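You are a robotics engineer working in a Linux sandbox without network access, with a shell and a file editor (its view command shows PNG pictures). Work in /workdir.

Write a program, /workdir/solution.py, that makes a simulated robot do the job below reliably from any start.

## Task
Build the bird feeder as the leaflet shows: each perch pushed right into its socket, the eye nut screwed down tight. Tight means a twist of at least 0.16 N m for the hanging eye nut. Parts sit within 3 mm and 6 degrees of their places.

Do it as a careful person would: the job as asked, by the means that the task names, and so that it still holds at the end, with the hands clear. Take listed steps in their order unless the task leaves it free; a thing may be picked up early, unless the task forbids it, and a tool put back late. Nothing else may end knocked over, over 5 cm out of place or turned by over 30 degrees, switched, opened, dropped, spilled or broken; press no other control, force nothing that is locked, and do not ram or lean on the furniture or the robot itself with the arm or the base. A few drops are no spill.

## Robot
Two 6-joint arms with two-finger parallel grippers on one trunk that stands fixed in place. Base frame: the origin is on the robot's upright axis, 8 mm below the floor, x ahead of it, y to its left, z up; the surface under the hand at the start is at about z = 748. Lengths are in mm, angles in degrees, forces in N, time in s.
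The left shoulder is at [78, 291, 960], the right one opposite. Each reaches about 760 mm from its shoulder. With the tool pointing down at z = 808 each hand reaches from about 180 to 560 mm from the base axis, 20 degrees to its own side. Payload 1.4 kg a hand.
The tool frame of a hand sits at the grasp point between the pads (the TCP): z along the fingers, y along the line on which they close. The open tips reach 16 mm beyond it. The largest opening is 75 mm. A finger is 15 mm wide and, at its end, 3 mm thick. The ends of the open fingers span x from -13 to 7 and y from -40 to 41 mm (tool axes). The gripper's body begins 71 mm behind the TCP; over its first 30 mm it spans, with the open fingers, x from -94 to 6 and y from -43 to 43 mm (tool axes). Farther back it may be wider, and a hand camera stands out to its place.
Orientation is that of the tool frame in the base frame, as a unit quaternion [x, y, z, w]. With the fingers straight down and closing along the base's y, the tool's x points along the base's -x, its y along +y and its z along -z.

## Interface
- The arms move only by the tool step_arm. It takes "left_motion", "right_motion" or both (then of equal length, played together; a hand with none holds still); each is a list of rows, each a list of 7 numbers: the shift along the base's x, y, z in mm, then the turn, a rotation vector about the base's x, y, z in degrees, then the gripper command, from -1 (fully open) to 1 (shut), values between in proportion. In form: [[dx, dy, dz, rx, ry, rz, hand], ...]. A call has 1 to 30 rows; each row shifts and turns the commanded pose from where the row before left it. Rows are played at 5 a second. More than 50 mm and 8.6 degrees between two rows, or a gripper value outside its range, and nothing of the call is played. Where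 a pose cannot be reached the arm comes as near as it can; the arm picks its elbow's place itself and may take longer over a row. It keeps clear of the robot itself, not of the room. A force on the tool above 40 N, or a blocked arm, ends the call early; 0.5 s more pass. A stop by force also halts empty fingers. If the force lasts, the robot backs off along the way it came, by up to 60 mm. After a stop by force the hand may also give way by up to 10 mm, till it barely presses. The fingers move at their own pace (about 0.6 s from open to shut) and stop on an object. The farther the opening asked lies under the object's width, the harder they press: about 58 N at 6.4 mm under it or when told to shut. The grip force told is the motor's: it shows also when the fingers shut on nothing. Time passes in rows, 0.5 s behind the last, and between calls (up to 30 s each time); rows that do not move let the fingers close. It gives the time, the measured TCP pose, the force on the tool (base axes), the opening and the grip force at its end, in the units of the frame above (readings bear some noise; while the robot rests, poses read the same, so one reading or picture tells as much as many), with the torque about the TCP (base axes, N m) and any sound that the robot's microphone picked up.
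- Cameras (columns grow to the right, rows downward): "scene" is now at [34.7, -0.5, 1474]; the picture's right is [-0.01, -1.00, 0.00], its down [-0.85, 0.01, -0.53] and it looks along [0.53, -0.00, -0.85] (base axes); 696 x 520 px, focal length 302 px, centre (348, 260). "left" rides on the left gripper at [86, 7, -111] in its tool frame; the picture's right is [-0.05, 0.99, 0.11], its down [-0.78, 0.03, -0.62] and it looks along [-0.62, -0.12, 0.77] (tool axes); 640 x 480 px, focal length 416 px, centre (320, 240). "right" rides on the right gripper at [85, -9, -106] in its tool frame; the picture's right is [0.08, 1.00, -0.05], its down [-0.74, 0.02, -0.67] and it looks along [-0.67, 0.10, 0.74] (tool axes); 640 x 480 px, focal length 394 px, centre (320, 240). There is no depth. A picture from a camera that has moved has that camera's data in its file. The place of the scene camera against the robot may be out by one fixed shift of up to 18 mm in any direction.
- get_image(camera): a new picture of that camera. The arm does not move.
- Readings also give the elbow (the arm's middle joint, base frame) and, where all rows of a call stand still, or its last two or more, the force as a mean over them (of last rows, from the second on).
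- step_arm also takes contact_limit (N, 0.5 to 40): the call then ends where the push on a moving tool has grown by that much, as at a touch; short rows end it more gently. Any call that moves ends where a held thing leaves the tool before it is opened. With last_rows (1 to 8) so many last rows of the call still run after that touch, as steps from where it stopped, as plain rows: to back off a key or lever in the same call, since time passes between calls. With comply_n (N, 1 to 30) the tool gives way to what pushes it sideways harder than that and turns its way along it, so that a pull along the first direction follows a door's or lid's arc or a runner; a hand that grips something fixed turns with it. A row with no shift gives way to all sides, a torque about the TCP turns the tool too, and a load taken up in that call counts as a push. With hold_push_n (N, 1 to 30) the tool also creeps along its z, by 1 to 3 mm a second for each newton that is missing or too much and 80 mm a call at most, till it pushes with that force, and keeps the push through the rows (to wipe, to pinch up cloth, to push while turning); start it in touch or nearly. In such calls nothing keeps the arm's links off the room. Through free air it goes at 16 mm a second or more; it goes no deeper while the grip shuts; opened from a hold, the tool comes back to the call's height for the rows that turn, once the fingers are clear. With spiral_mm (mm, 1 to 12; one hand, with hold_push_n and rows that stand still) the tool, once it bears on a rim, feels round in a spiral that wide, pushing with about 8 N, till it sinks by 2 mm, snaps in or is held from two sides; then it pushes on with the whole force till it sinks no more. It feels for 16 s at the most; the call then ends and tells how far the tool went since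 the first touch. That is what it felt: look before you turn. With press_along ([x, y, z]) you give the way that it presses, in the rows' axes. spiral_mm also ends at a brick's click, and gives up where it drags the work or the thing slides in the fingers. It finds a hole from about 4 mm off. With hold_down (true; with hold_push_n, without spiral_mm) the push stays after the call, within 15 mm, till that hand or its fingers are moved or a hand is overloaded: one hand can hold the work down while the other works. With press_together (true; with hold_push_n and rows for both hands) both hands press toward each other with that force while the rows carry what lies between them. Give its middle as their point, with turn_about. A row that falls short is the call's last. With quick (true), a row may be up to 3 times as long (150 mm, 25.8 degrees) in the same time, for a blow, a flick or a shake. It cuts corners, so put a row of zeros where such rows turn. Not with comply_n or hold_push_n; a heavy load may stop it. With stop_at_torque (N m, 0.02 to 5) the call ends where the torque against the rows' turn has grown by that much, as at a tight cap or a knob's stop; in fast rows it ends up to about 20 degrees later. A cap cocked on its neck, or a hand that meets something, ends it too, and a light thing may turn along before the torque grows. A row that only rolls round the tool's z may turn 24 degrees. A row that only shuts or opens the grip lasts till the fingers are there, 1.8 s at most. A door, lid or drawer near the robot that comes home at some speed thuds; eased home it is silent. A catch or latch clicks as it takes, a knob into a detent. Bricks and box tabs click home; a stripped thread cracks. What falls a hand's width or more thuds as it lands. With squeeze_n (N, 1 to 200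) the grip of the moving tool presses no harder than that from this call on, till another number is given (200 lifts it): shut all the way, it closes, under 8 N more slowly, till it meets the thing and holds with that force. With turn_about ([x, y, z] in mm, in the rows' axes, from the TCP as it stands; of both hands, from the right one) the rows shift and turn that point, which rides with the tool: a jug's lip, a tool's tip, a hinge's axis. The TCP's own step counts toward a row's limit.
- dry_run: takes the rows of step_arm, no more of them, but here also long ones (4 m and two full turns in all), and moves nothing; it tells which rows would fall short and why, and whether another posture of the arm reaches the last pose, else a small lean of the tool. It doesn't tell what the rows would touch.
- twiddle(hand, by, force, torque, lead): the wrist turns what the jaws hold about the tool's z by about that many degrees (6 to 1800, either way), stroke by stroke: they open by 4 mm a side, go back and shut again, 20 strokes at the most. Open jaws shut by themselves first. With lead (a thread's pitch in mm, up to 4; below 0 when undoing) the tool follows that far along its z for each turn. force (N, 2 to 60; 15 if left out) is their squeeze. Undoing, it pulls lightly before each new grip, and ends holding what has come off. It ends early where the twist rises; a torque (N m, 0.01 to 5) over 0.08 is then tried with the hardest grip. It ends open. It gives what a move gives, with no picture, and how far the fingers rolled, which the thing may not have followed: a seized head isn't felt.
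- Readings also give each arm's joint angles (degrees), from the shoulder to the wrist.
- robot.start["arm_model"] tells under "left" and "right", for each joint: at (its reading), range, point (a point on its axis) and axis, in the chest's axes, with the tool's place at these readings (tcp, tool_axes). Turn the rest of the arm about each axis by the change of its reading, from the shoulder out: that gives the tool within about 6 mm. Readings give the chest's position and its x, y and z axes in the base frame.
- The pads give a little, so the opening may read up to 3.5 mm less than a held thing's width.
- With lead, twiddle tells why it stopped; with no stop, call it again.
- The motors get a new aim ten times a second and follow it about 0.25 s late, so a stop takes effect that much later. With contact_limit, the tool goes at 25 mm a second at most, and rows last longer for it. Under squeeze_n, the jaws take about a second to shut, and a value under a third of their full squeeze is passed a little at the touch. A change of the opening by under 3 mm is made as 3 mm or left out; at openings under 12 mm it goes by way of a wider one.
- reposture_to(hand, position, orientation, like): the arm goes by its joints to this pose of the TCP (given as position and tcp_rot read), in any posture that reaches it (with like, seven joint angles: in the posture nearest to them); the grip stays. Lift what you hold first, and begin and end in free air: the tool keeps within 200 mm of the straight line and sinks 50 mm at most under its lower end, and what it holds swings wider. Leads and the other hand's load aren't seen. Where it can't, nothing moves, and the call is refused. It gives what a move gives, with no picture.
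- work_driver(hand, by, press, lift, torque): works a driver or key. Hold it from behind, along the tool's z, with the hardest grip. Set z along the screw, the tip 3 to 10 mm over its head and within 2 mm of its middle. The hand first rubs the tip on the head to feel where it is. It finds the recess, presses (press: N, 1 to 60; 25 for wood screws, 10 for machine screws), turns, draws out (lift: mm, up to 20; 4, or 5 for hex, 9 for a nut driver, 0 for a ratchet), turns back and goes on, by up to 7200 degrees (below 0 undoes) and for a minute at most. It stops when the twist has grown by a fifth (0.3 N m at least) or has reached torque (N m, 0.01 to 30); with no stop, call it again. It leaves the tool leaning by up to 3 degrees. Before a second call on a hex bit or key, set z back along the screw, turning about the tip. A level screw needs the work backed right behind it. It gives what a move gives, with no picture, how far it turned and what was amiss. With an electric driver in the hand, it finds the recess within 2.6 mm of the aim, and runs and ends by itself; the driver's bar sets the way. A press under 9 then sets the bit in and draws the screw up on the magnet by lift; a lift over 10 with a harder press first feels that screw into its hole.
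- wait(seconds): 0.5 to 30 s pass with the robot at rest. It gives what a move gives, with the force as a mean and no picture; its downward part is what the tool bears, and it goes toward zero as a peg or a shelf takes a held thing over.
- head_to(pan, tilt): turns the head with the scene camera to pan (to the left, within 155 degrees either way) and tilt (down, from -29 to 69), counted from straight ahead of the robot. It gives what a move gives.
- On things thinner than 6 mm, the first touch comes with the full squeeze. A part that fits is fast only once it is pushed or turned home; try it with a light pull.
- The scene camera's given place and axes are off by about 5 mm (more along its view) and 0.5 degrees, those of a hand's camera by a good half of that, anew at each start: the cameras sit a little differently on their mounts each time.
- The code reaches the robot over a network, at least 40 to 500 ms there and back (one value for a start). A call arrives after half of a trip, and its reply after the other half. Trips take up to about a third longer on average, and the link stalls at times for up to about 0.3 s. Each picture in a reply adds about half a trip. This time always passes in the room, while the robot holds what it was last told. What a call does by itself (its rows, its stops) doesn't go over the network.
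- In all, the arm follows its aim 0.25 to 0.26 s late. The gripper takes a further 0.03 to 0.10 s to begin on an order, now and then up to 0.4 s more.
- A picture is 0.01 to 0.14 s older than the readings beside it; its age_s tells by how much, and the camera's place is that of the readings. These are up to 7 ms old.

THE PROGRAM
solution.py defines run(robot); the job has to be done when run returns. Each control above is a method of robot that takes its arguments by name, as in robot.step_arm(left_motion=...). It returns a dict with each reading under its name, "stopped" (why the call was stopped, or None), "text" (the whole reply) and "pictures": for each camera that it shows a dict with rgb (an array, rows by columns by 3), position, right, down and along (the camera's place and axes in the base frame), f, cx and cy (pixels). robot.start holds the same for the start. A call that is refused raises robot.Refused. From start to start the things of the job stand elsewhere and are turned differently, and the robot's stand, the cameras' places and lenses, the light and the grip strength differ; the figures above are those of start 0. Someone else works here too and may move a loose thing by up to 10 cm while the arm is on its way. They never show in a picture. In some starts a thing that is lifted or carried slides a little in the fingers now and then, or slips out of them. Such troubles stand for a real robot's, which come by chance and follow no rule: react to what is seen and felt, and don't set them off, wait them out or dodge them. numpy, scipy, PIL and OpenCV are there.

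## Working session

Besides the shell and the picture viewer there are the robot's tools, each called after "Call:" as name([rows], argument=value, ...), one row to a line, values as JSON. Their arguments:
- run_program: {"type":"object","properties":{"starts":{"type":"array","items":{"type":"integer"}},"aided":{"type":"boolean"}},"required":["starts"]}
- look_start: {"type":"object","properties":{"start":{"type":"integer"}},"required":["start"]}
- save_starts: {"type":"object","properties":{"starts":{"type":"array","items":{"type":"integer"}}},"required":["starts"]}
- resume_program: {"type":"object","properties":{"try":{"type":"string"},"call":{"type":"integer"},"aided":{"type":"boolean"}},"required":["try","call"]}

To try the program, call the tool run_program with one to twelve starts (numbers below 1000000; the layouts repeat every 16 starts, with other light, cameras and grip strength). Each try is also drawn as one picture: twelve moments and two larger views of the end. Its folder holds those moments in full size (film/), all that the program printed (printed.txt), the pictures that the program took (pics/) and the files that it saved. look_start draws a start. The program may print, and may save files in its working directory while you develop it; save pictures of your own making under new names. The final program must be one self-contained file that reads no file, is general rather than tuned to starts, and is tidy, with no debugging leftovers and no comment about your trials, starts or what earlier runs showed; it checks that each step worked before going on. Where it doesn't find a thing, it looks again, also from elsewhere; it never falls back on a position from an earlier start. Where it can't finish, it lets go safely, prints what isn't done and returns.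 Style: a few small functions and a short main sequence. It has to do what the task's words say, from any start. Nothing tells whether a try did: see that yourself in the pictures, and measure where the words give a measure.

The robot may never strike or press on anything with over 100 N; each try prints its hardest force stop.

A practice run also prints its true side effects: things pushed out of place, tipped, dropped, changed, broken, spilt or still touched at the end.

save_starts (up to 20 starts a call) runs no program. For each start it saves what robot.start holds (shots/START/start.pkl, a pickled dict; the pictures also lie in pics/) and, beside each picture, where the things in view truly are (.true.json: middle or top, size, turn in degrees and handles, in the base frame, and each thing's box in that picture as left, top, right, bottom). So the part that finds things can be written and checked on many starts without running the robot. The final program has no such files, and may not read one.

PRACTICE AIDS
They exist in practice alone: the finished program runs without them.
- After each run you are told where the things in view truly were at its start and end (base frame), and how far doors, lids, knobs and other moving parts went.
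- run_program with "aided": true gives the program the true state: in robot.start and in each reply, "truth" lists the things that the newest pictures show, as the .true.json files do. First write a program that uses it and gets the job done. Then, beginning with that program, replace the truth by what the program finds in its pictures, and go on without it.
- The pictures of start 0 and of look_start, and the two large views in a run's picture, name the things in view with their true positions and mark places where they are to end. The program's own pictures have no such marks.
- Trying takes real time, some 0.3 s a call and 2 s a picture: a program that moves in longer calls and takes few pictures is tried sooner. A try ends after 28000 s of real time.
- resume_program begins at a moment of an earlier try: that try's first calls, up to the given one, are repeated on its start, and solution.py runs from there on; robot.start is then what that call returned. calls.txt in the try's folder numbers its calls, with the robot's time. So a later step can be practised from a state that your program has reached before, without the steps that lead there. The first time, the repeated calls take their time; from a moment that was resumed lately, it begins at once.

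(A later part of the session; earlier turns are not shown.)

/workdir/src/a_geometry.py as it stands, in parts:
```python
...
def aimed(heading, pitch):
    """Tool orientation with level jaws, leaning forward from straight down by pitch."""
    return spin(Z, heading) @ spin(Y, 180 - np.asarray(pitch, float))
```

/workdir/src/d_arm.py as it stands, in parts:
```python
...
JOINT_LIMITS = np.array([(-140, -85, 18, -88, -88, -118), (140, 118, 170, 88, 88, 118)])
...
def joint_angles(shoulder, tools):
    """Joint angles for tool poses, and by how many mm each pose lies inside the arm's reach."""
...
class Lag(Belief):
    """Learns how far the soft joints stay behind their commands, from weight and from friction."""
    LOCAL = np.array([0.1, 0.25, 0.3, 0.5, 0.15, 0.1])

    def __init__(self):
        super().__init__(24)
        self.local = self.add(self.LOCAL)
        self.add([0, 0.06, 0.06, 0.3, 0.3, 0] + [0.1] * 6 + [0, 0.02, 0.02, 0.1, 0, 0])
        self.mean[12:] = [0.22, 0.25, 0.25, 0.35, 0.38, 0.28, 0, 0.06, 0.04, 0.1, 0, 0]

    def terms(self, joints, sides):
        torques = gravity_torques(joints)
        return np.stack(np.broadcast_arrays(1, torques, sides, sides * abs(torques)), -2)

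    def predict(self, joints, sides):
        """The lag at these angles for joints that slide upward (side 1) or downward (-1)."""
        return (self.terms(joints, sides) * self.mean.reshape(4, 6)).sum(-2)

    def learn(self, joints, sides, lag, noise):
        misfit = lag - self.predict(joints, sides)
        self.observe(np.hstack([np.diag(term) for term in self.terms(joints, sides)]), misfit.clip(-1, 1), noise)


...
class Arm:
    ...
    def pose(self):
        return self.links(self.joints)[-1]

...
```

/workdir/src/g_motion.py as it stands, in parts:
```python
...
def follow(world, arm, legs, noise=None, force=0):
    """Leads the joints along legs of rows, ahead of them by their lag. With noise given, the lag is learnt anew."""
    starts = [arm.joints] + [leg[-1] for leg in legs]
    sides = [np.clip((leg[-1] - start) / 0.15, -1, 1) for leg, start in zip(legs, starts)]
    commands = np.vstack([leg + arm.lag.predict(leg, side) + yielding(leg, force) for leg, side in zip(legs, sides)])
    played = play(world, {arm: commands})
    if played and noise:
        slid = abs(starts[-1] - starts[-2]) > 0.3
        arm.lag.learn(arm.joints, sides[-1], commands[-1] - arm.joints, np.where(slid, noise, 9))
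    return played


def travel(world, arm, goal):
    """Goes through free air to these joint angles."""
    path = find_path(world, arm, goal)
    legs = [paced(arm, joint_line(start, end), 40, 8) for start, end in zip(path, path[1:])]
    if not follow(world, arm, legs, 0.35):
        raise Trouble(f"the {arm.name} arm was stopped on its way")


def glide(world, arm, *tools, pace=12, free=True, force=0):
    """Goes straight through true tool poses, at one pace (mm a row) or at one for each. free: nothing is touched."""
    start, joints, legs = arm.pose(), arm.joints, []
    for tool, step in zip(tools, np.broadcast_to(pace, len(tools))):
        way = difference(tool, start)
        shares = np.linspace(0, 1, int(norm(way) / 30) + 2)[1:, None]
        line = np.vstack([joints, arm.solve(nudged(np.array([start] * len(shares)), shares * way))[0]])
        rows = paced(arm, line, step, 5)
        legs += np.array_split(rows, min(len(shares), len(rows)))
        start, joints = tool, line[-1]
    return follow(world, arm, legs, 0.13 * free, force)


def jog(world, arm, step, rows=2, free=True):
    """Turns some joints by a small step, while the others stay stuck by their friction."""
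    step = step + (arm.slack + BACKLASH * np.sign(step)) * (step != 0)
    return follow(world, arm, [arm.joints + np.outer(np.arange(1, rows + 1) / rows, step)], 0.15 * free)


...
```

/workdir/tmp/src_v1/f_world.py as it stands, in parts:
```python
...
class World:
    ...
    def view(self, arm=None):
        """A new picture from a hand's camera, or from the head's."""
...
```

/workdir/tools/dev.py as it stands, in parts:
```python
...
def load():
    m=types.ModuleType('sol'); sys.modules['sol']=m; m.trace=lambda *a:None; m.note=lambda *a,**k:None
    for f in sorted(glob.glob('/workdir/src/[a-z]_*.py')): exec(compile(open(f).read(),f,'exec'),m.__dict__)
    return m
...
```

```bash
cd /workdir && cat runs/021_start3/notes.txt | cut -c1-260; ls runs/021_start3/pics
```

```text
[154 t171 w1]   look right base:0.88/4 ring:0.71/5 perch:0.98/4
[155 t174 w3] [ 1.05  0.89 -0.09  0.01 -0.21  0.01]
[157 t179 w7]   look left base:0.89/5 ring:0.85/4
[158 t182 w9] [-0.77  0.3   0.18  0.45  0.1  -0.3 ]
[159 t183 w11] 7.0
[160 t184 w14] 14.5
[161 t186 w17] 4 True closer 2.84 L [-0.6  -1.61  0.77 -0.18  0.05 -0.29] R [-0.88  1.76  1.47 -0.    0.24  0.27] [1.2, 4.3, -0.7] [0.4, -3.6, -0.4] 14.5 7.0 []
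[162 t187 w20] 8 True closer 4.69 L [-1.19 -3.03  1.14 -0.46  0.05 -0.47] R [-1.72  2.05  0.96  0.25  0.29  0.38] [-3.3, 8.2, 1.5] [8.0, -4.7, -0.5] 14.5 7.0 []
[163 t189 w23] 12 True closer 7.43 L [-1.48 -4.23  1.12 -0.54  0.06 -0.65] R [-2.63  3.69  1.5   0.42  0.3   0.83] [2.9, 11.5, 0.2] [1.3, -11.0, -1.9] 14.5 7.0 []
[164 t190 w27] 16 True closer 10.38 L [-2.06 -5.95  1.62 -0.79 -0.06 -0.69] R [-3.55  4.9   1.68  0.58  0.5   0.74] [0.3, 14.6, 0.2] [-2.1, -15.2, -0.6] 14.5 7.0 []
[165 t191 w30] 20 True closer 12.31 L [-2.56 -7.16  1.89 -0.97  0.05 -0.83] R [-4.37  5.61  2.03  0.76  0.62  0.88] [-2.9, 18.7, 1.5] [3.8, -17.5, 0.1] 14.5 7.0 []
[166 t193 w33] 25 True closer 15.27 L [-3.36 -8.56  2.67 -1.08  0.03 -1.08] R [-5.7   7.14  2.19  0.94  0.69  1.17] [-9.4, 21.6, 0.9] [-0.6, -23.4, -0.3] 14.5 7.0 []
[167 t194 w36] 12 True closer 11.89 L [-1.4  -4.02  1.43 -0.54  0.12 -0.5 ] R [-2.57  3.76  1.1   0.41  0.29  0.38] [1.7, 11.6, 1.6] [-8.6, -13.5, -1.1] 14.5 7.0 []
[168 t196 w40] 0 True closer 2.89 L [ 0.5   1.09  0.3  -0.11  0.02  0.26] R [ 0.73 -0.08  0.38 -0.18  0.03 -0.08] [3.8, 0.1, 0.7] [6.4, 1.2, 0.4] 14.5 7.0 []
[169 t196 w40]   look right base:0.82/1 ring:0.64/8
[170 t196 w42]   look left base:0.75/5 ring:0.78/9
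[170 t196 w42] perch in ring [62.91  0.57 13.81]
[171 t198 w45] -2 True closer -3.94 L [0.62 2.11 0.18 0.02 0.03 0.34] R [ 1.63 -2.99 -0.5  -0.09 -0.07 -0.27] [-3.6, -0.9, 1.9] [5.5, 2.9, 0.9] 14.5 7.0 []
[172 t199 w48] -4 True closer -13.93 L [ 0.73  3.32 -0.39  0.28 -0.    0.45] R [  1.15 -11.9    0.31  -1.5    0.87  -0.94] [1.3, -2.6, 1.2] [-4.1, -1.5, 1.1] 14.5 7.0 []
[173 t200 w52] -6 True closer -19.69 L [ 1.03  4.23 -0.66  0.53 -0.04  0.55] R [  1.53 -16.78   0.42  -2.12   0.93  -1.36] [-2.1, -3.6, 1.2] [0.2, 2.7, 1.2] 14.5 7.0 []
[174 t202 w55] 0 True closer -8.48 L [-0.38  0.2   0.35 -0.05  0.19  0.09] R [-0.1  -5.09  1.29 -0.78  0.32 -0.38] [1.9, 0.1, 0.1] [2.6, 0.0, -0.9] 14.5 7.0 []
[175 t202 w56]   look right base:0.84/1 ring:0.61/2
[176 t202 w57]   look left base:0.55/11 ring:0.86/2
[176 t202 w57] perch in ring [62.9   0.58 13.81]
[181 t209 w66]   look right base:0.88/0 ring:0.75/2 perch:0.91/10
[182 t209 w66]   look left base:0.89/2 ring:0.85/2
[182 t209 w66] perch in ring [62.53 -0.12 13.92]
[184 t212 w70] Traceback (most recent call last):
  File "solution.py", line 5, in run
    try: ns['experiment'](dev.rig(S,robot))
         ~~~~~~~~~~~~~~~~^^^^^^^^^^^^^^^^^^
  File "/workdir/exp.py", line 25, in experiment
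    j,h,_,e=viewpoints(w,R,np.array([790,-75,795]),(d,),(15,),obstacles(w,R)); travel(w,R,j[abs(h-10).argmin()]); w.view(R)
                                                                                            ~~~~~~~~~~~~~~~~^^
ValueError: attempt to get argmin of an empty sequence

181_left.json
181_left.png
183_right.json
183_right.png
187_left.json
187_left.png
200_right.json
200_right.png
201_left.json
201_left.png
207_right.json
207_right.png
208_left.json
208_left.png
213_right.json
213_right.png
214_left.json
214_left.png
217_right.json
217_right.png
```

```bash
cd /workdir
python - <<'E'
p='src/d_arm.py'; s=open(p).read()
s=s.replace('''    LOCAL = np.array([0.1, 0.25, 0.3, 0.5, 0.15, 0.1])
''','''    LOCAL = np.array([0.08, 0.15, 0.1, 0.25, 0.12, 0.12])
    SCATTER = np.array([0.12, 0.2, 0.4, 0.35, 0.15, 0.15])
''')
s=s.replace('''        self.add([0, 0.06, 0.06, 0.3, 0.3, 0] + [0.1] * 6 + [0, 0.02, 0.02, 0.1, 0, 0])
        self.mean[12:] = [0.22, 0.25, 0.25, 0.35, 0.38, 0.28, 0, 0.06, 0.04, 0.1, 0, 0]''','''        self.add([0, 0.04, 0.03, 0.2, 0.2, 0] + [0.06] * 6 + [0, 0.015, 0, 0, 0, 0])
        self.mean[6:] = [0, -0.02, -0.01, -0.15, 0, 0] + [0.26, 0.26, 0.28, 0.3, 0.4, 0.33] + [0, 0.06, 0, 0, 0, 0]''')
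s=s.replace("misfit.clip(-1, 1), noise)","misfit.clip(-1, 1),\n                     noise * self.SCATTER)")
open(p,'w').write(s)
p='src/g_motion.py'; s=open(p).read()
s=s.replace("np.where(slid, noise, 9)","np.where(slid, noise, 50)").replace("legs, 0.35)","legs, 2)").replace("0.13 * free","free").replace("0.15 * free","free")
open(p,'w').write(s)
E
python - <<'E'
import sys,pickle,numpy as np; sys.path.insert(0,'/workdir/tools')
import dev; S=dev.load(); np.set_printoptions(linewidth=200,suppress=True)
sh=S.pose((60,-300,960)); H=np.arange(-180,181,5)
def rng(T):
    j,reach=S.joint_angles(sh,T); room=np.minimum(np.minimum(j-S.JOINT_LIMITS[0],S.JOINT_LIMITS[1]-j).min(-1),reach); ok=H[room>6]
    return f'{ok.min():4d}..{ok.max():3d}' if len(ok) else '    -    '
print('heading range at rod top (z=1015)')
for p in (20,30,40,50,60,70,80,90,100): print(p,[rng(S.pose((60+r,-300,1015))@S.aimed(H,p)) for r in (350,400,450,500,550,600,650,700)])
print('at table (z=765)')
for p in (-45,-30,-15,0,15,30,45,55): print(p,[rng(S.pose((60+r,-300,765))@S.aimed(H,p)) for r in (250,300,350,400,450,500,550,600,650,700)])
E
```

```text
heading range at rod top (z=1015)
20 [' -70.. 70', ' -60.. 60', ' -40.. 40', '    -    ', '    -    ', '    -    ', '    -    ', '    -    ']
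30 [' -75.. 75', ' -70.. 70', ' -60.. 60', ' -40.. 40', '    -    ', '    -    ', '    -    ', '    -    ']
40 [' -75.. 75', ' -70.. 70', ' -65.. 65', ' -55.. 55', ' -30.. 30', '    -    ', '    -    ', '    -    ']
50 [' -75.. 75', ' -70.. 70', ' -70.. 70', ' -65.. 65', ' -50.. 50', ' -30.. 30', '    -    ', '    -    ']
60 [' -70.. 70', ' -70.. 70', ' -70.. 70', ' -65.. 65', ' -60.. 60', ' -45.. 45', ' -25.. 25', '    -    ']
70 [' -70.. 70', ' -70.. 70', ' -70.. 70', ' -70.. 70', ' -65.. 65', ' -55.. 55', ' -40.. 40', ' -15.. 15']
80 [' -65.. 65', ' -65.. 65', ' -70.. 70', ' -70.. 70', ' -65.. 65', ' -60.. 60', ' -50.. 50', ' -35.. 35']
90 [' -50.. 50', ' -55.. 55', ' -60.. 60', ' -60.. 60', ' -60.. 60', ' -65.. 65', ' -60.. 60', ' -45.. 45']
100 ['    -    ', ' -20.. 20', ' -30.. 30', ' -45.. 45', ' -55.. 55', ' -60.. 60', ' -60.. 60', ' -45.. 45']
at table (z=765)
-45 ['-135..135', '-130..130', '-130..130', '-125..125', '-120..120', '-120..120', '-120..120', '    -    ', '    -    ', '    -    ']
-30 ['-135..135', '-130..130', '-125..125', '-125..125', '-120..120', '-120..120', '-120..120', '    -    ', '    -    ', '    -    ']
-15 ['-125..125', '-125..125', '-120..120', '-120..120', '-120..120', '-120..120', '-115..115', '    -    ', '    -    ', '    -    ']
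0 ['-120..120', '-115..115', '-115..115', '-115..115', '-115..115', '-115..115', '    -    ', '    -    ', '    -    ', '    -    ']
15 ['-110..110', '-110..110', '-110..110', '-110..110', '-110..110', '-110..110', '    -    ', '    -    ', '    -    ', '    -    ']
30 [' -95.. 95', '-100..100', '-100..100', '-100..100', '-100..100', '-100..100', ' -70.. 70', ' -25.. 25', '    -    ', '    -    ']
45 [' -85.. 85', ' -85.. 85', ' -90.. 90', ' -90.. 90', ' -95.. 95', ' -90.. 90', ' -75.. 75', ' -55.. 55', ' -30.. 30', '    -    ']
55 [' -75.. 75', ' -80.. 80', ' -85.. 85', ' -85.. 85', ' -85.. 85', ' -85.. 85', ' -75.. 75', ' -60.. 60', ' -45.. 45', '  -5..  5']
```

```bash
cd /workdir; ls; wc -l src/*.py tools/*.py; cat src/a_geometry.py src/b_shapes.py
```

```text
exp.py
pics
runs
shots
solution.py
src
start0
tmp
tools
   98 src/a_geometry.py
  128 src/b_shapes.py
   79 src/c_belief.py
  151 src/d_arm.py
  167 src/e_vision.py
   52 src/f_world.py
  193 src/g_motion.py
   95 src/h_handling.py
   75 src/i_stack.py
   57 tools/ba.py
   49 tools/ba2.py
   47 tools/boxpnp.py
   10 tools/common.py
   73 tools/dev.py
   30 tools/em.py
   17 tools/em2.py
   16 tools/em3.py
   14 tools/em4.py
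   29 tools/jd.py
   12 tools/jl.py
   35 tools/kin.py
   20 tools/lag.py
   33 tools/lagfit.py
   34 tools/lib0.py
   52 tools/mock.py
   19 tools/mont.py
   13 tools/ov.py
   19 tools/plot.py
   24 tools/stiff.py
   23 tools/t1.py
    9 tools/t2.py
   11 tools/tab.py
   99 tools/vis.py
 1783 total
"""Builds the bird feeder: cone, ring, perches, tube, ring, perches, tube, lid, roof, eye nut.

One Kalman filter holds the errors of both arms and the cameras together with the poses of all
parts. It is fed by fitting the parts' outlines to the pictures. All planning is done in the
true frame and turned into the arms' own readings at the last moment. Units: mm, degrees, N.
"""
import cv2
import numpy as np
from scipy.spatial import ConvexHull, cKDTree
from scipy.spatial.transform import Rotation

X, Y, Z = np.eye(3)
RAD = np.pi / 180
inv, norm = np.linalg.inv, np.linalg.norm


class Trouble(Exception):
    """A step that did not work and cannot be made good where it was noticed."""


# ---------------------------------------------------------------- geometry

def pose(shift=(0, 0, 0), turn=(0, 0, 0)):
    """Rigid transforms from shifts and rotation vectors."""
    shift, turn = np.broadcast_arrays(np.asarray(shift, float), np.asarray(turn, float))
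    result = np.zeros(shift.shape[:-1] + (4, 4))
    matrices = Rotation.from_rotvec(turn.reshape(-1, 3) * RAD).as_matrix()
    result[..., :3, :3] = matrices.reshape(turn.shape + (3,))
    result[..., :3, 3] = shift
    result[..., 3, 3] = 1
    return result


def spin(axis, angle):
    return pose(turn=np.multiply.outer(angle, axis))


def slide(axis, length):
    return pose(np.multiply.outer(length, axis))


def apply(transform, points):
    return points @ np.swapaxes(transform[..., :3, :3], -1, -2) + (
        transform[..., None, :3, 3] if np.ndim(points) > 1 else transform[..., :3, 3])


def origin(transform):
    return transform[..., :3, 3]


def difference(goal, start):
    """Shift and rotation vector, in base axes, that lead from one pose to another."""
    turn = Rotation.from_matrix(goal[..., :3, :3] @ np.swapaxes(start[..., :3, :3], -1, -2))
    return np.concatenate([origin(goal) - origin(start), turn.as_rotvec() / RAD], -1)


def nudged(start, step):
    """The inverse of difference."""
    result = spin(1, step[..., 3:]) @ start
    result[..., :3, 3] = origin(start) + step[..., :3]
    return result


def adjoint(frame):
    """Maps a small motion in a frame's own axes to a twist about the base origin."""
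    axes = frame[:3, :3]
    return np.block([[axes, np.cross(origin(frame), axes.T).T * RAD], [0 * axes, axes * RAD]])


def azimuth(vector):
    return np.arctan2(vector[..., 1], vector[..., 0]) / RAD


def wrap(angle, period=360):
    return (angle + period / 2) % period - period / 2


def unit(vectors):
    return vectors / (norm(vectors, axis=-1, keepdims=True) + 1e-12)


def grid(*ranges):
    return [values.ravel() for values in np.meshgrid(*ranges, indexing="ij")]


def box(xs, ys, zs):
    return np.array(grid(xs, ys, zs), float).T


def thinned(points, step):
    return points[np.unique(np.rint(points / step), axis=0, return_index=True)[1]]


def aimed(heading, pitch):
    """Tool orientation with level jaws, leaning forward from straight down by pitch."""
    return spin(Z, heading) @ spin(Y, 180 - np.asarray(pitch, float))


# ---------------------------------------------------------------- shapes

class Solid:
    """A body of revolution, given by its (radius, height) outline."""

    def __init__(self, outline, frame=np.eye(4)):
        self.outline, self.frame = np.array(outline, float), frame
        self.low, (self.radius, self.high) = self.outline[:, 1].min() - 1, self.outline.max(0) + 1
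        section = np.zeros((int(4 * (self.high - self.low)) + 2, int(4 * self.radius) + 2), np.uint8)
        cv2.fillPoly(section, [np.rint(4 * (self.outline - (0, self.low))).astype(np.int32)], 1)
        self.section = cv2.erode(section, np.ones((3, 3), np.uint8))

    def revolve(self, planar, angles):
        """(radius, height) vectors turned to the given angles, in the part's axes."""
        radius, height, angles = np.broadcast_arrays(*np.transpose(planar), angles)
        return np.c_[radius * np.cos(angles), radius * np.sin(angles), height] @ self.frame[:3, :3].T

    def cloud(self, step=9):
        """Points all over the surface."""
        points = []
        for a, b in zip(self.outline, np.roll(self.outline, -1, 0)):
            for corner in np.linspace(a, b, int(norm(b - a) / step) + 1, endpoint=False):
                count = int(2 * np.pi * corner[0] / step) + 3
                points.append(self.revolve(corner, np.arange(count) * 2 * np.pi / count))
        return np.vstack(points) + origin(self.frame)

    def hides(self, points, eye):
        """Which of the points this solid hides from the eye."""
        points, eye = apply(inv(self.frame), points), apply(inv(self.frame), eye)
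        rays = unit(eye - points) + 1e-9
        a, b = (rays[:, :2] ** 2).sum(1), (points[:, :2] * rays[:, :2]).sum(1)
        root = np.sqrt(np.maximum(b * b - a * ((points[:, :2] ** 2).sum(1) - self.radius ** 2), 0))
        caps = np.sort((np.array([self.low, self.high]) - points[:, 2:]) / rays[:, 2:])
        near = np.maximum(np.maximum((-b - root) / a, caps[:, 0]), 0.3)
        far = np.minimum(np.minimum((-b + root) / a, caps[:, 1]), norm(eye - points, axis=1))
        hit = far > near
        depths = near[hit, None] + (far - near)[hit, None] * np.linspace(0, 1, 60) ** 1.5
        samples = points[hit, None] + depths[..., None] * rays[hit, None]
        rows = np.rint(4 * (samples[..., 2] - self.low)).astype(int)
        hit[hit] = self.section[rows, np.rint(4 * norm(samples[..., :2], axis=2)).astype(int)].any(1)
        return hit

    def edges(self, eye, step):
        """Rows of point, tangent, outward normal and 1 (silhouette) or 0 (crease) seen from the eye."""
        eye = apply(inv(self.frame), eye)
        reach, bearing = np.hypot(*eye[:2]) + 1e-9, np.arctan2(eye[1], eye[0])
        sides = np.roll(self.outline, -1, 0) - self.outline
        normals = unit(sides[:, ::-1] * (1, -1))
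        rows = []
        for i, (radius, height) in enumerate(self.outline):
            angles = np.linspace(0, 2 * np.pi, max(12, int(2 * np.pi * radius / step)), endpoint=False)
            before, after = (n[0] * (reach * np.cos(angles - bearing) - radius) + n[1] * (eye[2] - height) > 0
                             for n in (normals[i - 1], normals[i]))
            silhouette = (before != after) & (sides[i - 1] @ normals[i] > 0)
            keep = (silhouette | before & after & (normals[i - 1] @ normals[i] < 0.8)) & (radius > 0)
            rows.append(np.c_[self.revolve((radius, height), angles), self.revolve((1, 0), angles + np.pi / 2),
                              self.revolve(normals[i - 1] + normals[i], angles), silhouette][keep])
            graze = (radius - normals[i, 1] * (eye[2] - height) / max(normals[i, 0], 1e-6)) / reach
            count = int(norm(sides[i]) / step + 0.7)
            if normals[i, 0] > 0.05 and abs(graze) < 1 and count:
                along = self.outline[i] + np.outer((np.arange(count) + 0.5) / count, sides[i])
                for angle in bearing + np.arccos(graze) * np.array([1, -1]):
                    angles = np.full(count, angle)
                    rows.append(np.c_[self.revolve(along, angles), self.revolve(unit(sides[i]), angles),
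                                      self.revolve(normals[i], angles), np.ones(count)])
        rows = np.vstack(rows)
        rows[:, :3] += origin(self.frame)
        return rows


# The kit at nominal size; the true size is estimated as one common scale.
ROD_TOP, SOCKET_HEIGHT, SOCKET_MOUTH, SOCKET_FLOOR, PERCH_HALF, EYE_HEIGHT = 247, 15.7, 48, 30, 35, 28.5
SOCKET = [(0, 28.6), (7.7, 28.6), (7.7, SOCKET_MOUTH), (5.5, SOCKET_MOUTH), (4.2, 46.1),
          (4.2, SOCKET_FLOOR), (0, SOCKET_FLOOR)]
EYE = [(13 + 3.1 * np.cos(a), 3.1 * np.sin(a)) for a in np.arange(0, 360, 36) * RAD]
SHAPES = {
    "base": [Solid([(0, 0), (68.8, 0), (69.7, 0.8), (69.7, 11.4), (65.9, 11.4), (65.9, 3.9), (28.7, 3.9),
                    (28.7, 10.9), (25.3, 10.9), (25.3, 3.9), (0, 3.9)]),
             Solid([(0, 3.9), (3, 3.9), (3, 229), (2.7, 229.5), (2.7, ROD_TOP), (0, ROD_TOP)])],
    "cone": [Solid([(3.6, 0), (20.5, 0), (20.5, 3), (7.4, 20), (7.4, 34.8), (3.6, 34.8)])],
    "ring": [Solid([(21.8, 0), (23.9, 0), (25, 1), (25, 6.6), (28.8, 6.6), (28.8, 50.8), (25, 50.8), (25, 56.4),
                    (23.9, 57.9), (21.8, 57.9)]),
             Solid(SOCKET, pose(SOCKET_HEIGHT * Z, 90 * Y)), Solid(SOCKET, pose(SOCKET_HEIGHT * Z, -90 * Y))],
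    "tube": [Solid([(25.6, 0), (28.9, 0), (28.9, 49.5), (25.6, 49.5)])],
    "lid": [Solid([(3.4, 0), (23.3, 0), (24.1, 0.6), (24.1, 7.2), (28.8, 7.2), (28.8, 11.4), (8.8, 11.9),
                   (8.8, 23.7), (3.4, 23.7)])],
    "roof": [Solid([(3.5, 19.9), (57, 0), (59.9, 0), (59.9, 2.6), (11.3, 21.8), (11.3, 35.4), (3.5, 35.4)])],
    "perch": [Solid([(0, -PERCH_HALF), (3, -PERCH_HALF), (4, -33.3), (4, 33.3), (3, PERCH_HALF), (0, PERCH_HALF)],
                    spin(Y, 90))],
    "nut": [Solid([(2.8, 0), (9.8, 0), (9.8, 16.3), (0, 16.3), (0, 12), (2.8, 12)]),
            Solid(EYE, pose(EYE_HEIGHT * Z, 90 * X))],
}
CLOUDS = {kind: thinned(np.vstack([solid.cloud() for solid in solids]), 5) for kind, solids in SHAPES.items()}


class Hull:
    """A convex piece of the robot, or of what it carries."""

    def __init__(self, *points):
        hull = ConvexHull(np.vstack(points))
        self.corners = hull.points[hull.vertices]
        self.planes = np.unique(hull.equations.round(3), axis=0).astype(np.float32)
        faces = hull.points[hull.simplices]
        self.cloud = thinned(np.linspace(faces, np.roll(faces, 1, 1), 16).reshape(-1, 3), 20)

    def distance(self, frames, points):
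        """A lower bound on the distance to the points, for the piece in each of the frames."""
        reach = apply(frames, self.corners)
        near = points[((points > reach.min((0, 1)) - 60) & (points < reach.max((0, 1)) + 60)).all(1)]
        planes = self.planes @ inv(frames).astype(np.float32)
        gaps = planes @ np.c_[near, np.ones(len(near))].T.astype(np.float32)
        return gaps.max(1).min(1, initial=60)


LOADS = {kind: Hull(box(*np.transpose([cloud.min(0), cloud.max(0)])) * 1.03) for kind, cloud in CLOUDS.items()}
KNUCKLE = [(6, 0, -15), (6, 5, -15), (-24, 0, -15), (-24, 11, -15), (-8, 11, -15)]
FINGER = [Hull(box((-6, 5), (0, 3), [16]), KNUCKLE),
          Hull(KNUCKLE, box([6], (0, 10), [-66]), box((-60, -28), (0, 37), [-52]), box((-94, -28), (0, 37), [-66]))]
PALM = [Hull(box((-94, 6), (-43, 43), (-71, -101))), Hull(box((-78, -10), (-34, 34), (-101, -200)))]
LENS = Hull(box((-14, 14), (-14, 14), (-27, 2)))
BOOM = Hull(box([-15], (-12, 12), (-115, -140)), box([95], (-20, 20), (-120, -135)))
UPPER_ARM = Hull(box((-40, 40), (-45, 45), (80, 300)))
FOREARM = Hull(box((-95, 35), (-45, 45), (-35, 60)), box((-95, -25), (-45, 45), [280]))
WRIST = Hull(box((-65, 45), (-40, 40), (-30, 110)))
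PLATFORM = np.vstack([box([165], np.arange(-470, 471, 20), np.arange(755, 896, 20)),
                      box([85, 105, 125, 145], np.arange(-470, 471, 20), [895])])
```

```bash
cd /workdir; cat src/c_belief.py src/d_arm.py
```

```text
# ---------------------------------------------------------------- the estimate

class Belief:
    """Mean and covariance of everything that is uncertain."""

    def __init__(self, size=256):
        self.mean, self.cov, self.used = np.zeros(size), np.zeros((size, size)), 0

    def add(self, spread):
        index = np.arange(self.used, self.used + len(spread))
        self.used += len(spread)
        self.fade(index, spread, 0)
        return index

    def fade(self, index, spread, keep):
        """Lets entries drift toward zero with the given spread; keep = 0 forgets them wholly."""
        self.mean[index] *= keep
        self.cov[index] *= keep
        self.cov[:, index] *= keep
        self.cov[index, index] += (1 - keep ** 2) * np.square(spread)

    def gain(self, jacobian, information):
        spread = jacobian @ self.cov @ jacobian.T
        return self.cov @ jacobian.T @ inv(np.eye(len(spread)) + information @ spread)

    def tighten(self, jacobian, information):
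        self.cov -= self.gain(jacobian, information) @ information @ jacobian @ self.cov
        self.cov = (self.cov + self.cov.T) / 2

    def observe(self, jacobian, misfit, noise):
        information = np.diag(1 / np.square(noise))
        self.mean = self.mean + self.gain(jacobian, information) @ information @ misfit
        self.tighten(jacobian, information)


class Frame:
    """An uncertain pose that rides on its parent frame."""

    def __init__(self, belief, parent, place, spread):
        self.belief, self.index = belief, belief.add(spread)
        self.put(parent, place, spread)

    def put(self, parent, place, spread):
        """Forgets what was known: the frame is now at about this place in the base frame."""
        self.parent, self.nominal = parent, inv(parent.pose()) @ place if parent else place
        self.belief.fade(self.index, spread, 0)

    def loosen(self, spread):
        self.belief.cov[self.index, self.index] += np.square(spread)

    def local(self):
        return self.nominal @ pose(*self.belief.mean[self.index].reshape(2, 3))

    def pose(self):
        return self.parent.pose() @ self.local() if self.parent else self.local()

    def jacobian(self):
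        """The frame's twist for each entry of the belief."""
        result = self.parent.jacobian() if self.parent else np.zeros((6, len(self.belief.mean)))
        result[:, self.index] = adjoint(self.pose())
        return result


class Part(Frame):
    def __init__(self, world, kind, place, spread):
        super().__init__(world.belief, world.table, place, spread)
        self.kind, self.world = kind, world

    def shape(self):
        """The transform from the nominal shape to the base frame."""
        return self.pose() @ np.diag([self.world.scale] * 3 + [1])

    def point(self, *local):
        return apply(self.shape(), np.array(local, float))

    def cloud(self):
        return apply(self.shape(), CLOUDS[self.kind])


# ---------------------------------------------------------------- the arms

JOINT_AXES = np.array([Z, Y, Y, Y, X, Z])
JOINT_SHIFTS = np.array([(0, 0, 0), (20, 0, 0), (0, 0, 264), (-60, 0, 245), (0, 0, 74), (0, 0, 0)])
JOINT_LIMITS = np.array([(-140, -85, 18, -88, -88, -118), (140, 118, 170, 88, 88, 118)])
WRIST_TO_TCP = pose((44, 0, 166.4))
MASSES = [(1, (0, 0, 132), 1.3), (2, (-30, 0, 122), 1.0), (3, (0, 0, 37), 0.4), (5, (4, 0, 66), 1.0)]
BACKLASH = np.array([0.12, 0, 0, 0, 0.06, 0.02])
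JOINT_PLAY = (0.06, 0.05, 0.06, 0.1, 0.1, 0.1)
STIFFNESS = np.array([80, 80, 80, 10, 10, 10]) * RAD * 1000
WIDE_OPEN = 75


def link_frames(shoulder, joints):
    """The frames of the six links and of the tool."""
    frames = [shoulder]
    for i in range(6):
        frames.append(frames[-1] @ pose(JOINT_SHIFTS[i], np.multiply.outer(joints[..., i], JOINT_AXES[i])))
    return frames[1:] + [frames[-1] @ WRIST_TO_TCP]


def joint_angles(shoulder, tools):
    """Joint angles for tool poses, and by how many mm each pose lies inside the arm's reach."""
    wrist = inv(shoulder) @ tools @ inv(WRIST_TO_TCP)
    pan = azimuth(origin(wrist))
    planar = spin(Z, -pan) @ wrist
    euler = Rotation.from_matrix(planar[..., :3, :3].reshape(-1, 3, 3)).as_euler("YXZ", degrees=True)
    pitch, yaw, roll = (angle.reshape(np.shape(pan)) for angle in euler.T)
    out = planar[..., 0, 3] - 20 - 74 * np.sin(pitch * RAD)
    up = planar[..., 2, 3] - 74 * np.cos(pitch * RAD)
    upper, fore, span = 264, np.hypot(60, 245), np.hypot(out, up)
    bend = np.arccos(np.clip((span ** 2 - upper ** 2 - fore ** 2) / (2 * upper * fore), -1, 1))
    lift = (np.arctan2(out, up) - np.arctan2(fore * np.sin(bend), upper + fore * np.cos(bend))) / RAD
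    elbow = (bend + np.arctan2(60, 245)) / RAD
    return np.stack([pan, lift, elbow, wrap(pitch - lift - elbow), yaw, roll], -1), upper + fore - span


def gravity_torques(joints):
    frames = link_frames(np.eye(4), joints)
    torques = np.zeros(np.shape(joints))
    for link, centre, mass in MASSES:
        for i in range(1, min(link, 4) + 1):
            lever = apply(frames[link], np.array(centre)) - origin(frames[i])
            torques[..., i] += (np.cross(lever, -0.0098 * mass * Z) * (frames[i][..., :3, :3] @ JOINT_AXES[i])).sum(-1)
    return torques


def levers(frames, point):
    """How fast each joint moves the point, in mm a radian."""
    return np.stack([np.cross(frame[..., :3, :3] @ axis, point - origin(frame))
                     for frame, axis in zip(frames, JOINT_AXES)], -2)


def yielding(joints, force):
    """By how much the joints' commands must lead for the tool to exert this force."""
    frames = link_frames(np.eye(4), joints)
    return (levers(frames, origin(frames[-1])) * force).sum(-1) / STIFFNESS


class Lag(Belief):
    """Learns how far the soft joints stay behind their commands, from weight and from friction."""
    LOCAL = np.array([0.08, 0.15, 0.1, 0.25, 0.12, 0.12])
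    SCATTER = np.array([0.12, 0.2, 0.4, 0.35, 0.15, 0.15])

    def __init__(self):
        super().__init__(24)
        self.local = self.add(self.LOCAL)
        self.add([0, 0.04, 0.03, 0.2, 0.2, 0] + [0.06] * 6 + [0, 0.015, 0, 0, 0, 0])
        self.mean[6:] = [0, -0.02, -0.01, -0.15, 0, 0] + [0.26, 0.26, 0.28, 0.3, 0.4, 0.33] + [0, 0.06, 0, 0, 0, 0]

    def terms(self, joints, sides):
        torques = gravity_torques(joints)
        return np.stack(np.broadcast_arrays(1, torques, sides, sides * abs(torques)), -2)

    def predict(self, joints, sides):
        """The lag at these angles for joints that slide upward (side 1) or downward (-1)."""
        return (self.terms(joints, sides) * self.mean.reshape(4, 6)).sum(-2)

    def learn(self, joints, sides, lag, noise):
        misfit = lag - self.predict(joints, sides)
        self.observe(np.hstack([np.diag(term) for term in self.terms(joints, sides)]), misfit.clip(-1, 1),
                     noise * self.SCATTER)


def camera_pose(picture):
    axes = Rotation.from_matrix(np.transpose([picture[key] for key in ("right", "down", "along")]))
    return pose(picture["position"], axes.as_rotvec() / RAD)


class Arm:
    """One arm: what it reads, what it was told, and where its links truly are."""

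    def __init__(self, belief, name, start):
        self.belief, self.name, self.load = belief, name, None
        self.mount = pose((60, 300 if name == "left" else -300, 960))
        self.shoulder = Frame(belief, None, self.mount, (9, 9, 9, 0.5, 0.9, 0.3))
        self.offsets = belief.add((0.5, 0.7, 0.7, 2.5, 2.5, 2.5))
        self.sag = belief.add((0, 0.03, 0.03, 0.25, 0.3, 0))
        belief.mean[self.sag] = (0, 0.05, 0.03, 0.3, 0.5, 0)
        self.play = belief.add(JOINT_PLAY)
        self.aim = self.reading(start)
        self.joints, self.slack, self.lag = joint_angles(self.mount, self.aim)[0], np.zeros(6), Lag()
        self.grip, self.opening = WIDE_OPEN, WIDE_OPEN
        self.camera_mount = inv(self.aim) @ camera_pose(start["pictures"][name])
        self.camera = Frame(belief, self, self.pose() @ self.camera_mount, (2, 2, 2, 0.3, 0.3, 0.3))

    def reading(self, reply):
        turn = Rotation.from_quat(reply[self.name + "_tcp_rot"]).as_rotvec() / RAD
        return pose(reply[self.name + "_position"], turn)

    def follow(self, tool):
        """Takes in a new reading of the tool's pose."""
        joints = joint_angles(self.mount, tool)[0]
        self.slack = np.clip(self.slack - (joints - self.joints), -BACKLASH, BACKLASH)
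        self.belief.fade(self.play, JOINT_PLAY, np.exp(-norm(joints - self.joints) / 25))
        self.lag.fade(self.lag.local, Lag.LOCAL, np.exp(-norm(joints - self.joints) / 150))
        self.joints = joints

    def errors(self, joints):
        mean = self.belief.mean
        return mean[self.offsets] + mean[self.sag] * gravity_torques(joints) + mean[self.play] + self.slack

    def links(self, joints):
        return link_frames(self.shoulder.pose(), joints + self.errors(joints))

    def pose(self):
        return self.links(self.joints)[-1]

    def jacobian(self):
        result = self.shoulder.jacobian()
        twists = np.array([adjoint(link)[:, 3:] @ axis for link, axis in zip(self.links(self.joints), JOINT_AXES)]).T
        result[:, self.offsets] = result[:, self.play] = twists
        result[:, self.sag] = twists * gravity_torques(self.joints)
        return result

    def solve(self, tools):
        """The readings at which the tool truly has these poses, and the room to the arm's limits."""
        joints, reach = joint_angles(self.shoulder.pose(), tools)
        joints = joints - self.errors(joints - self.errors(joints))
        room = np.minimum(joints - JOINT_LIMITS[0], JOINT_LIMITS[1] - joints).min(-1)
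        return joints, np.minimum(room, reach)

    def pieces(self, joints, opening):
        """The convex pieces of arm and hand with their frames; the four finger pieces come first."""
        links = self.links(joints)
        tool = links[-1]
        jaws = [tool @ np.diag([1, side, 1, 1]) @ slide(Y, opening / 2) for side in (1, -1)]
        return ([(hull, jaw) for hull in FINGER for jaw in jaws] + [(hull, tool) for hull in PALM + [BOOM]]
                + [(LENS, tool @ self.camera_mount), (WRIST, links[3]), (FOREARM, links[2]), (UPPER_ARM, links[1])])
```

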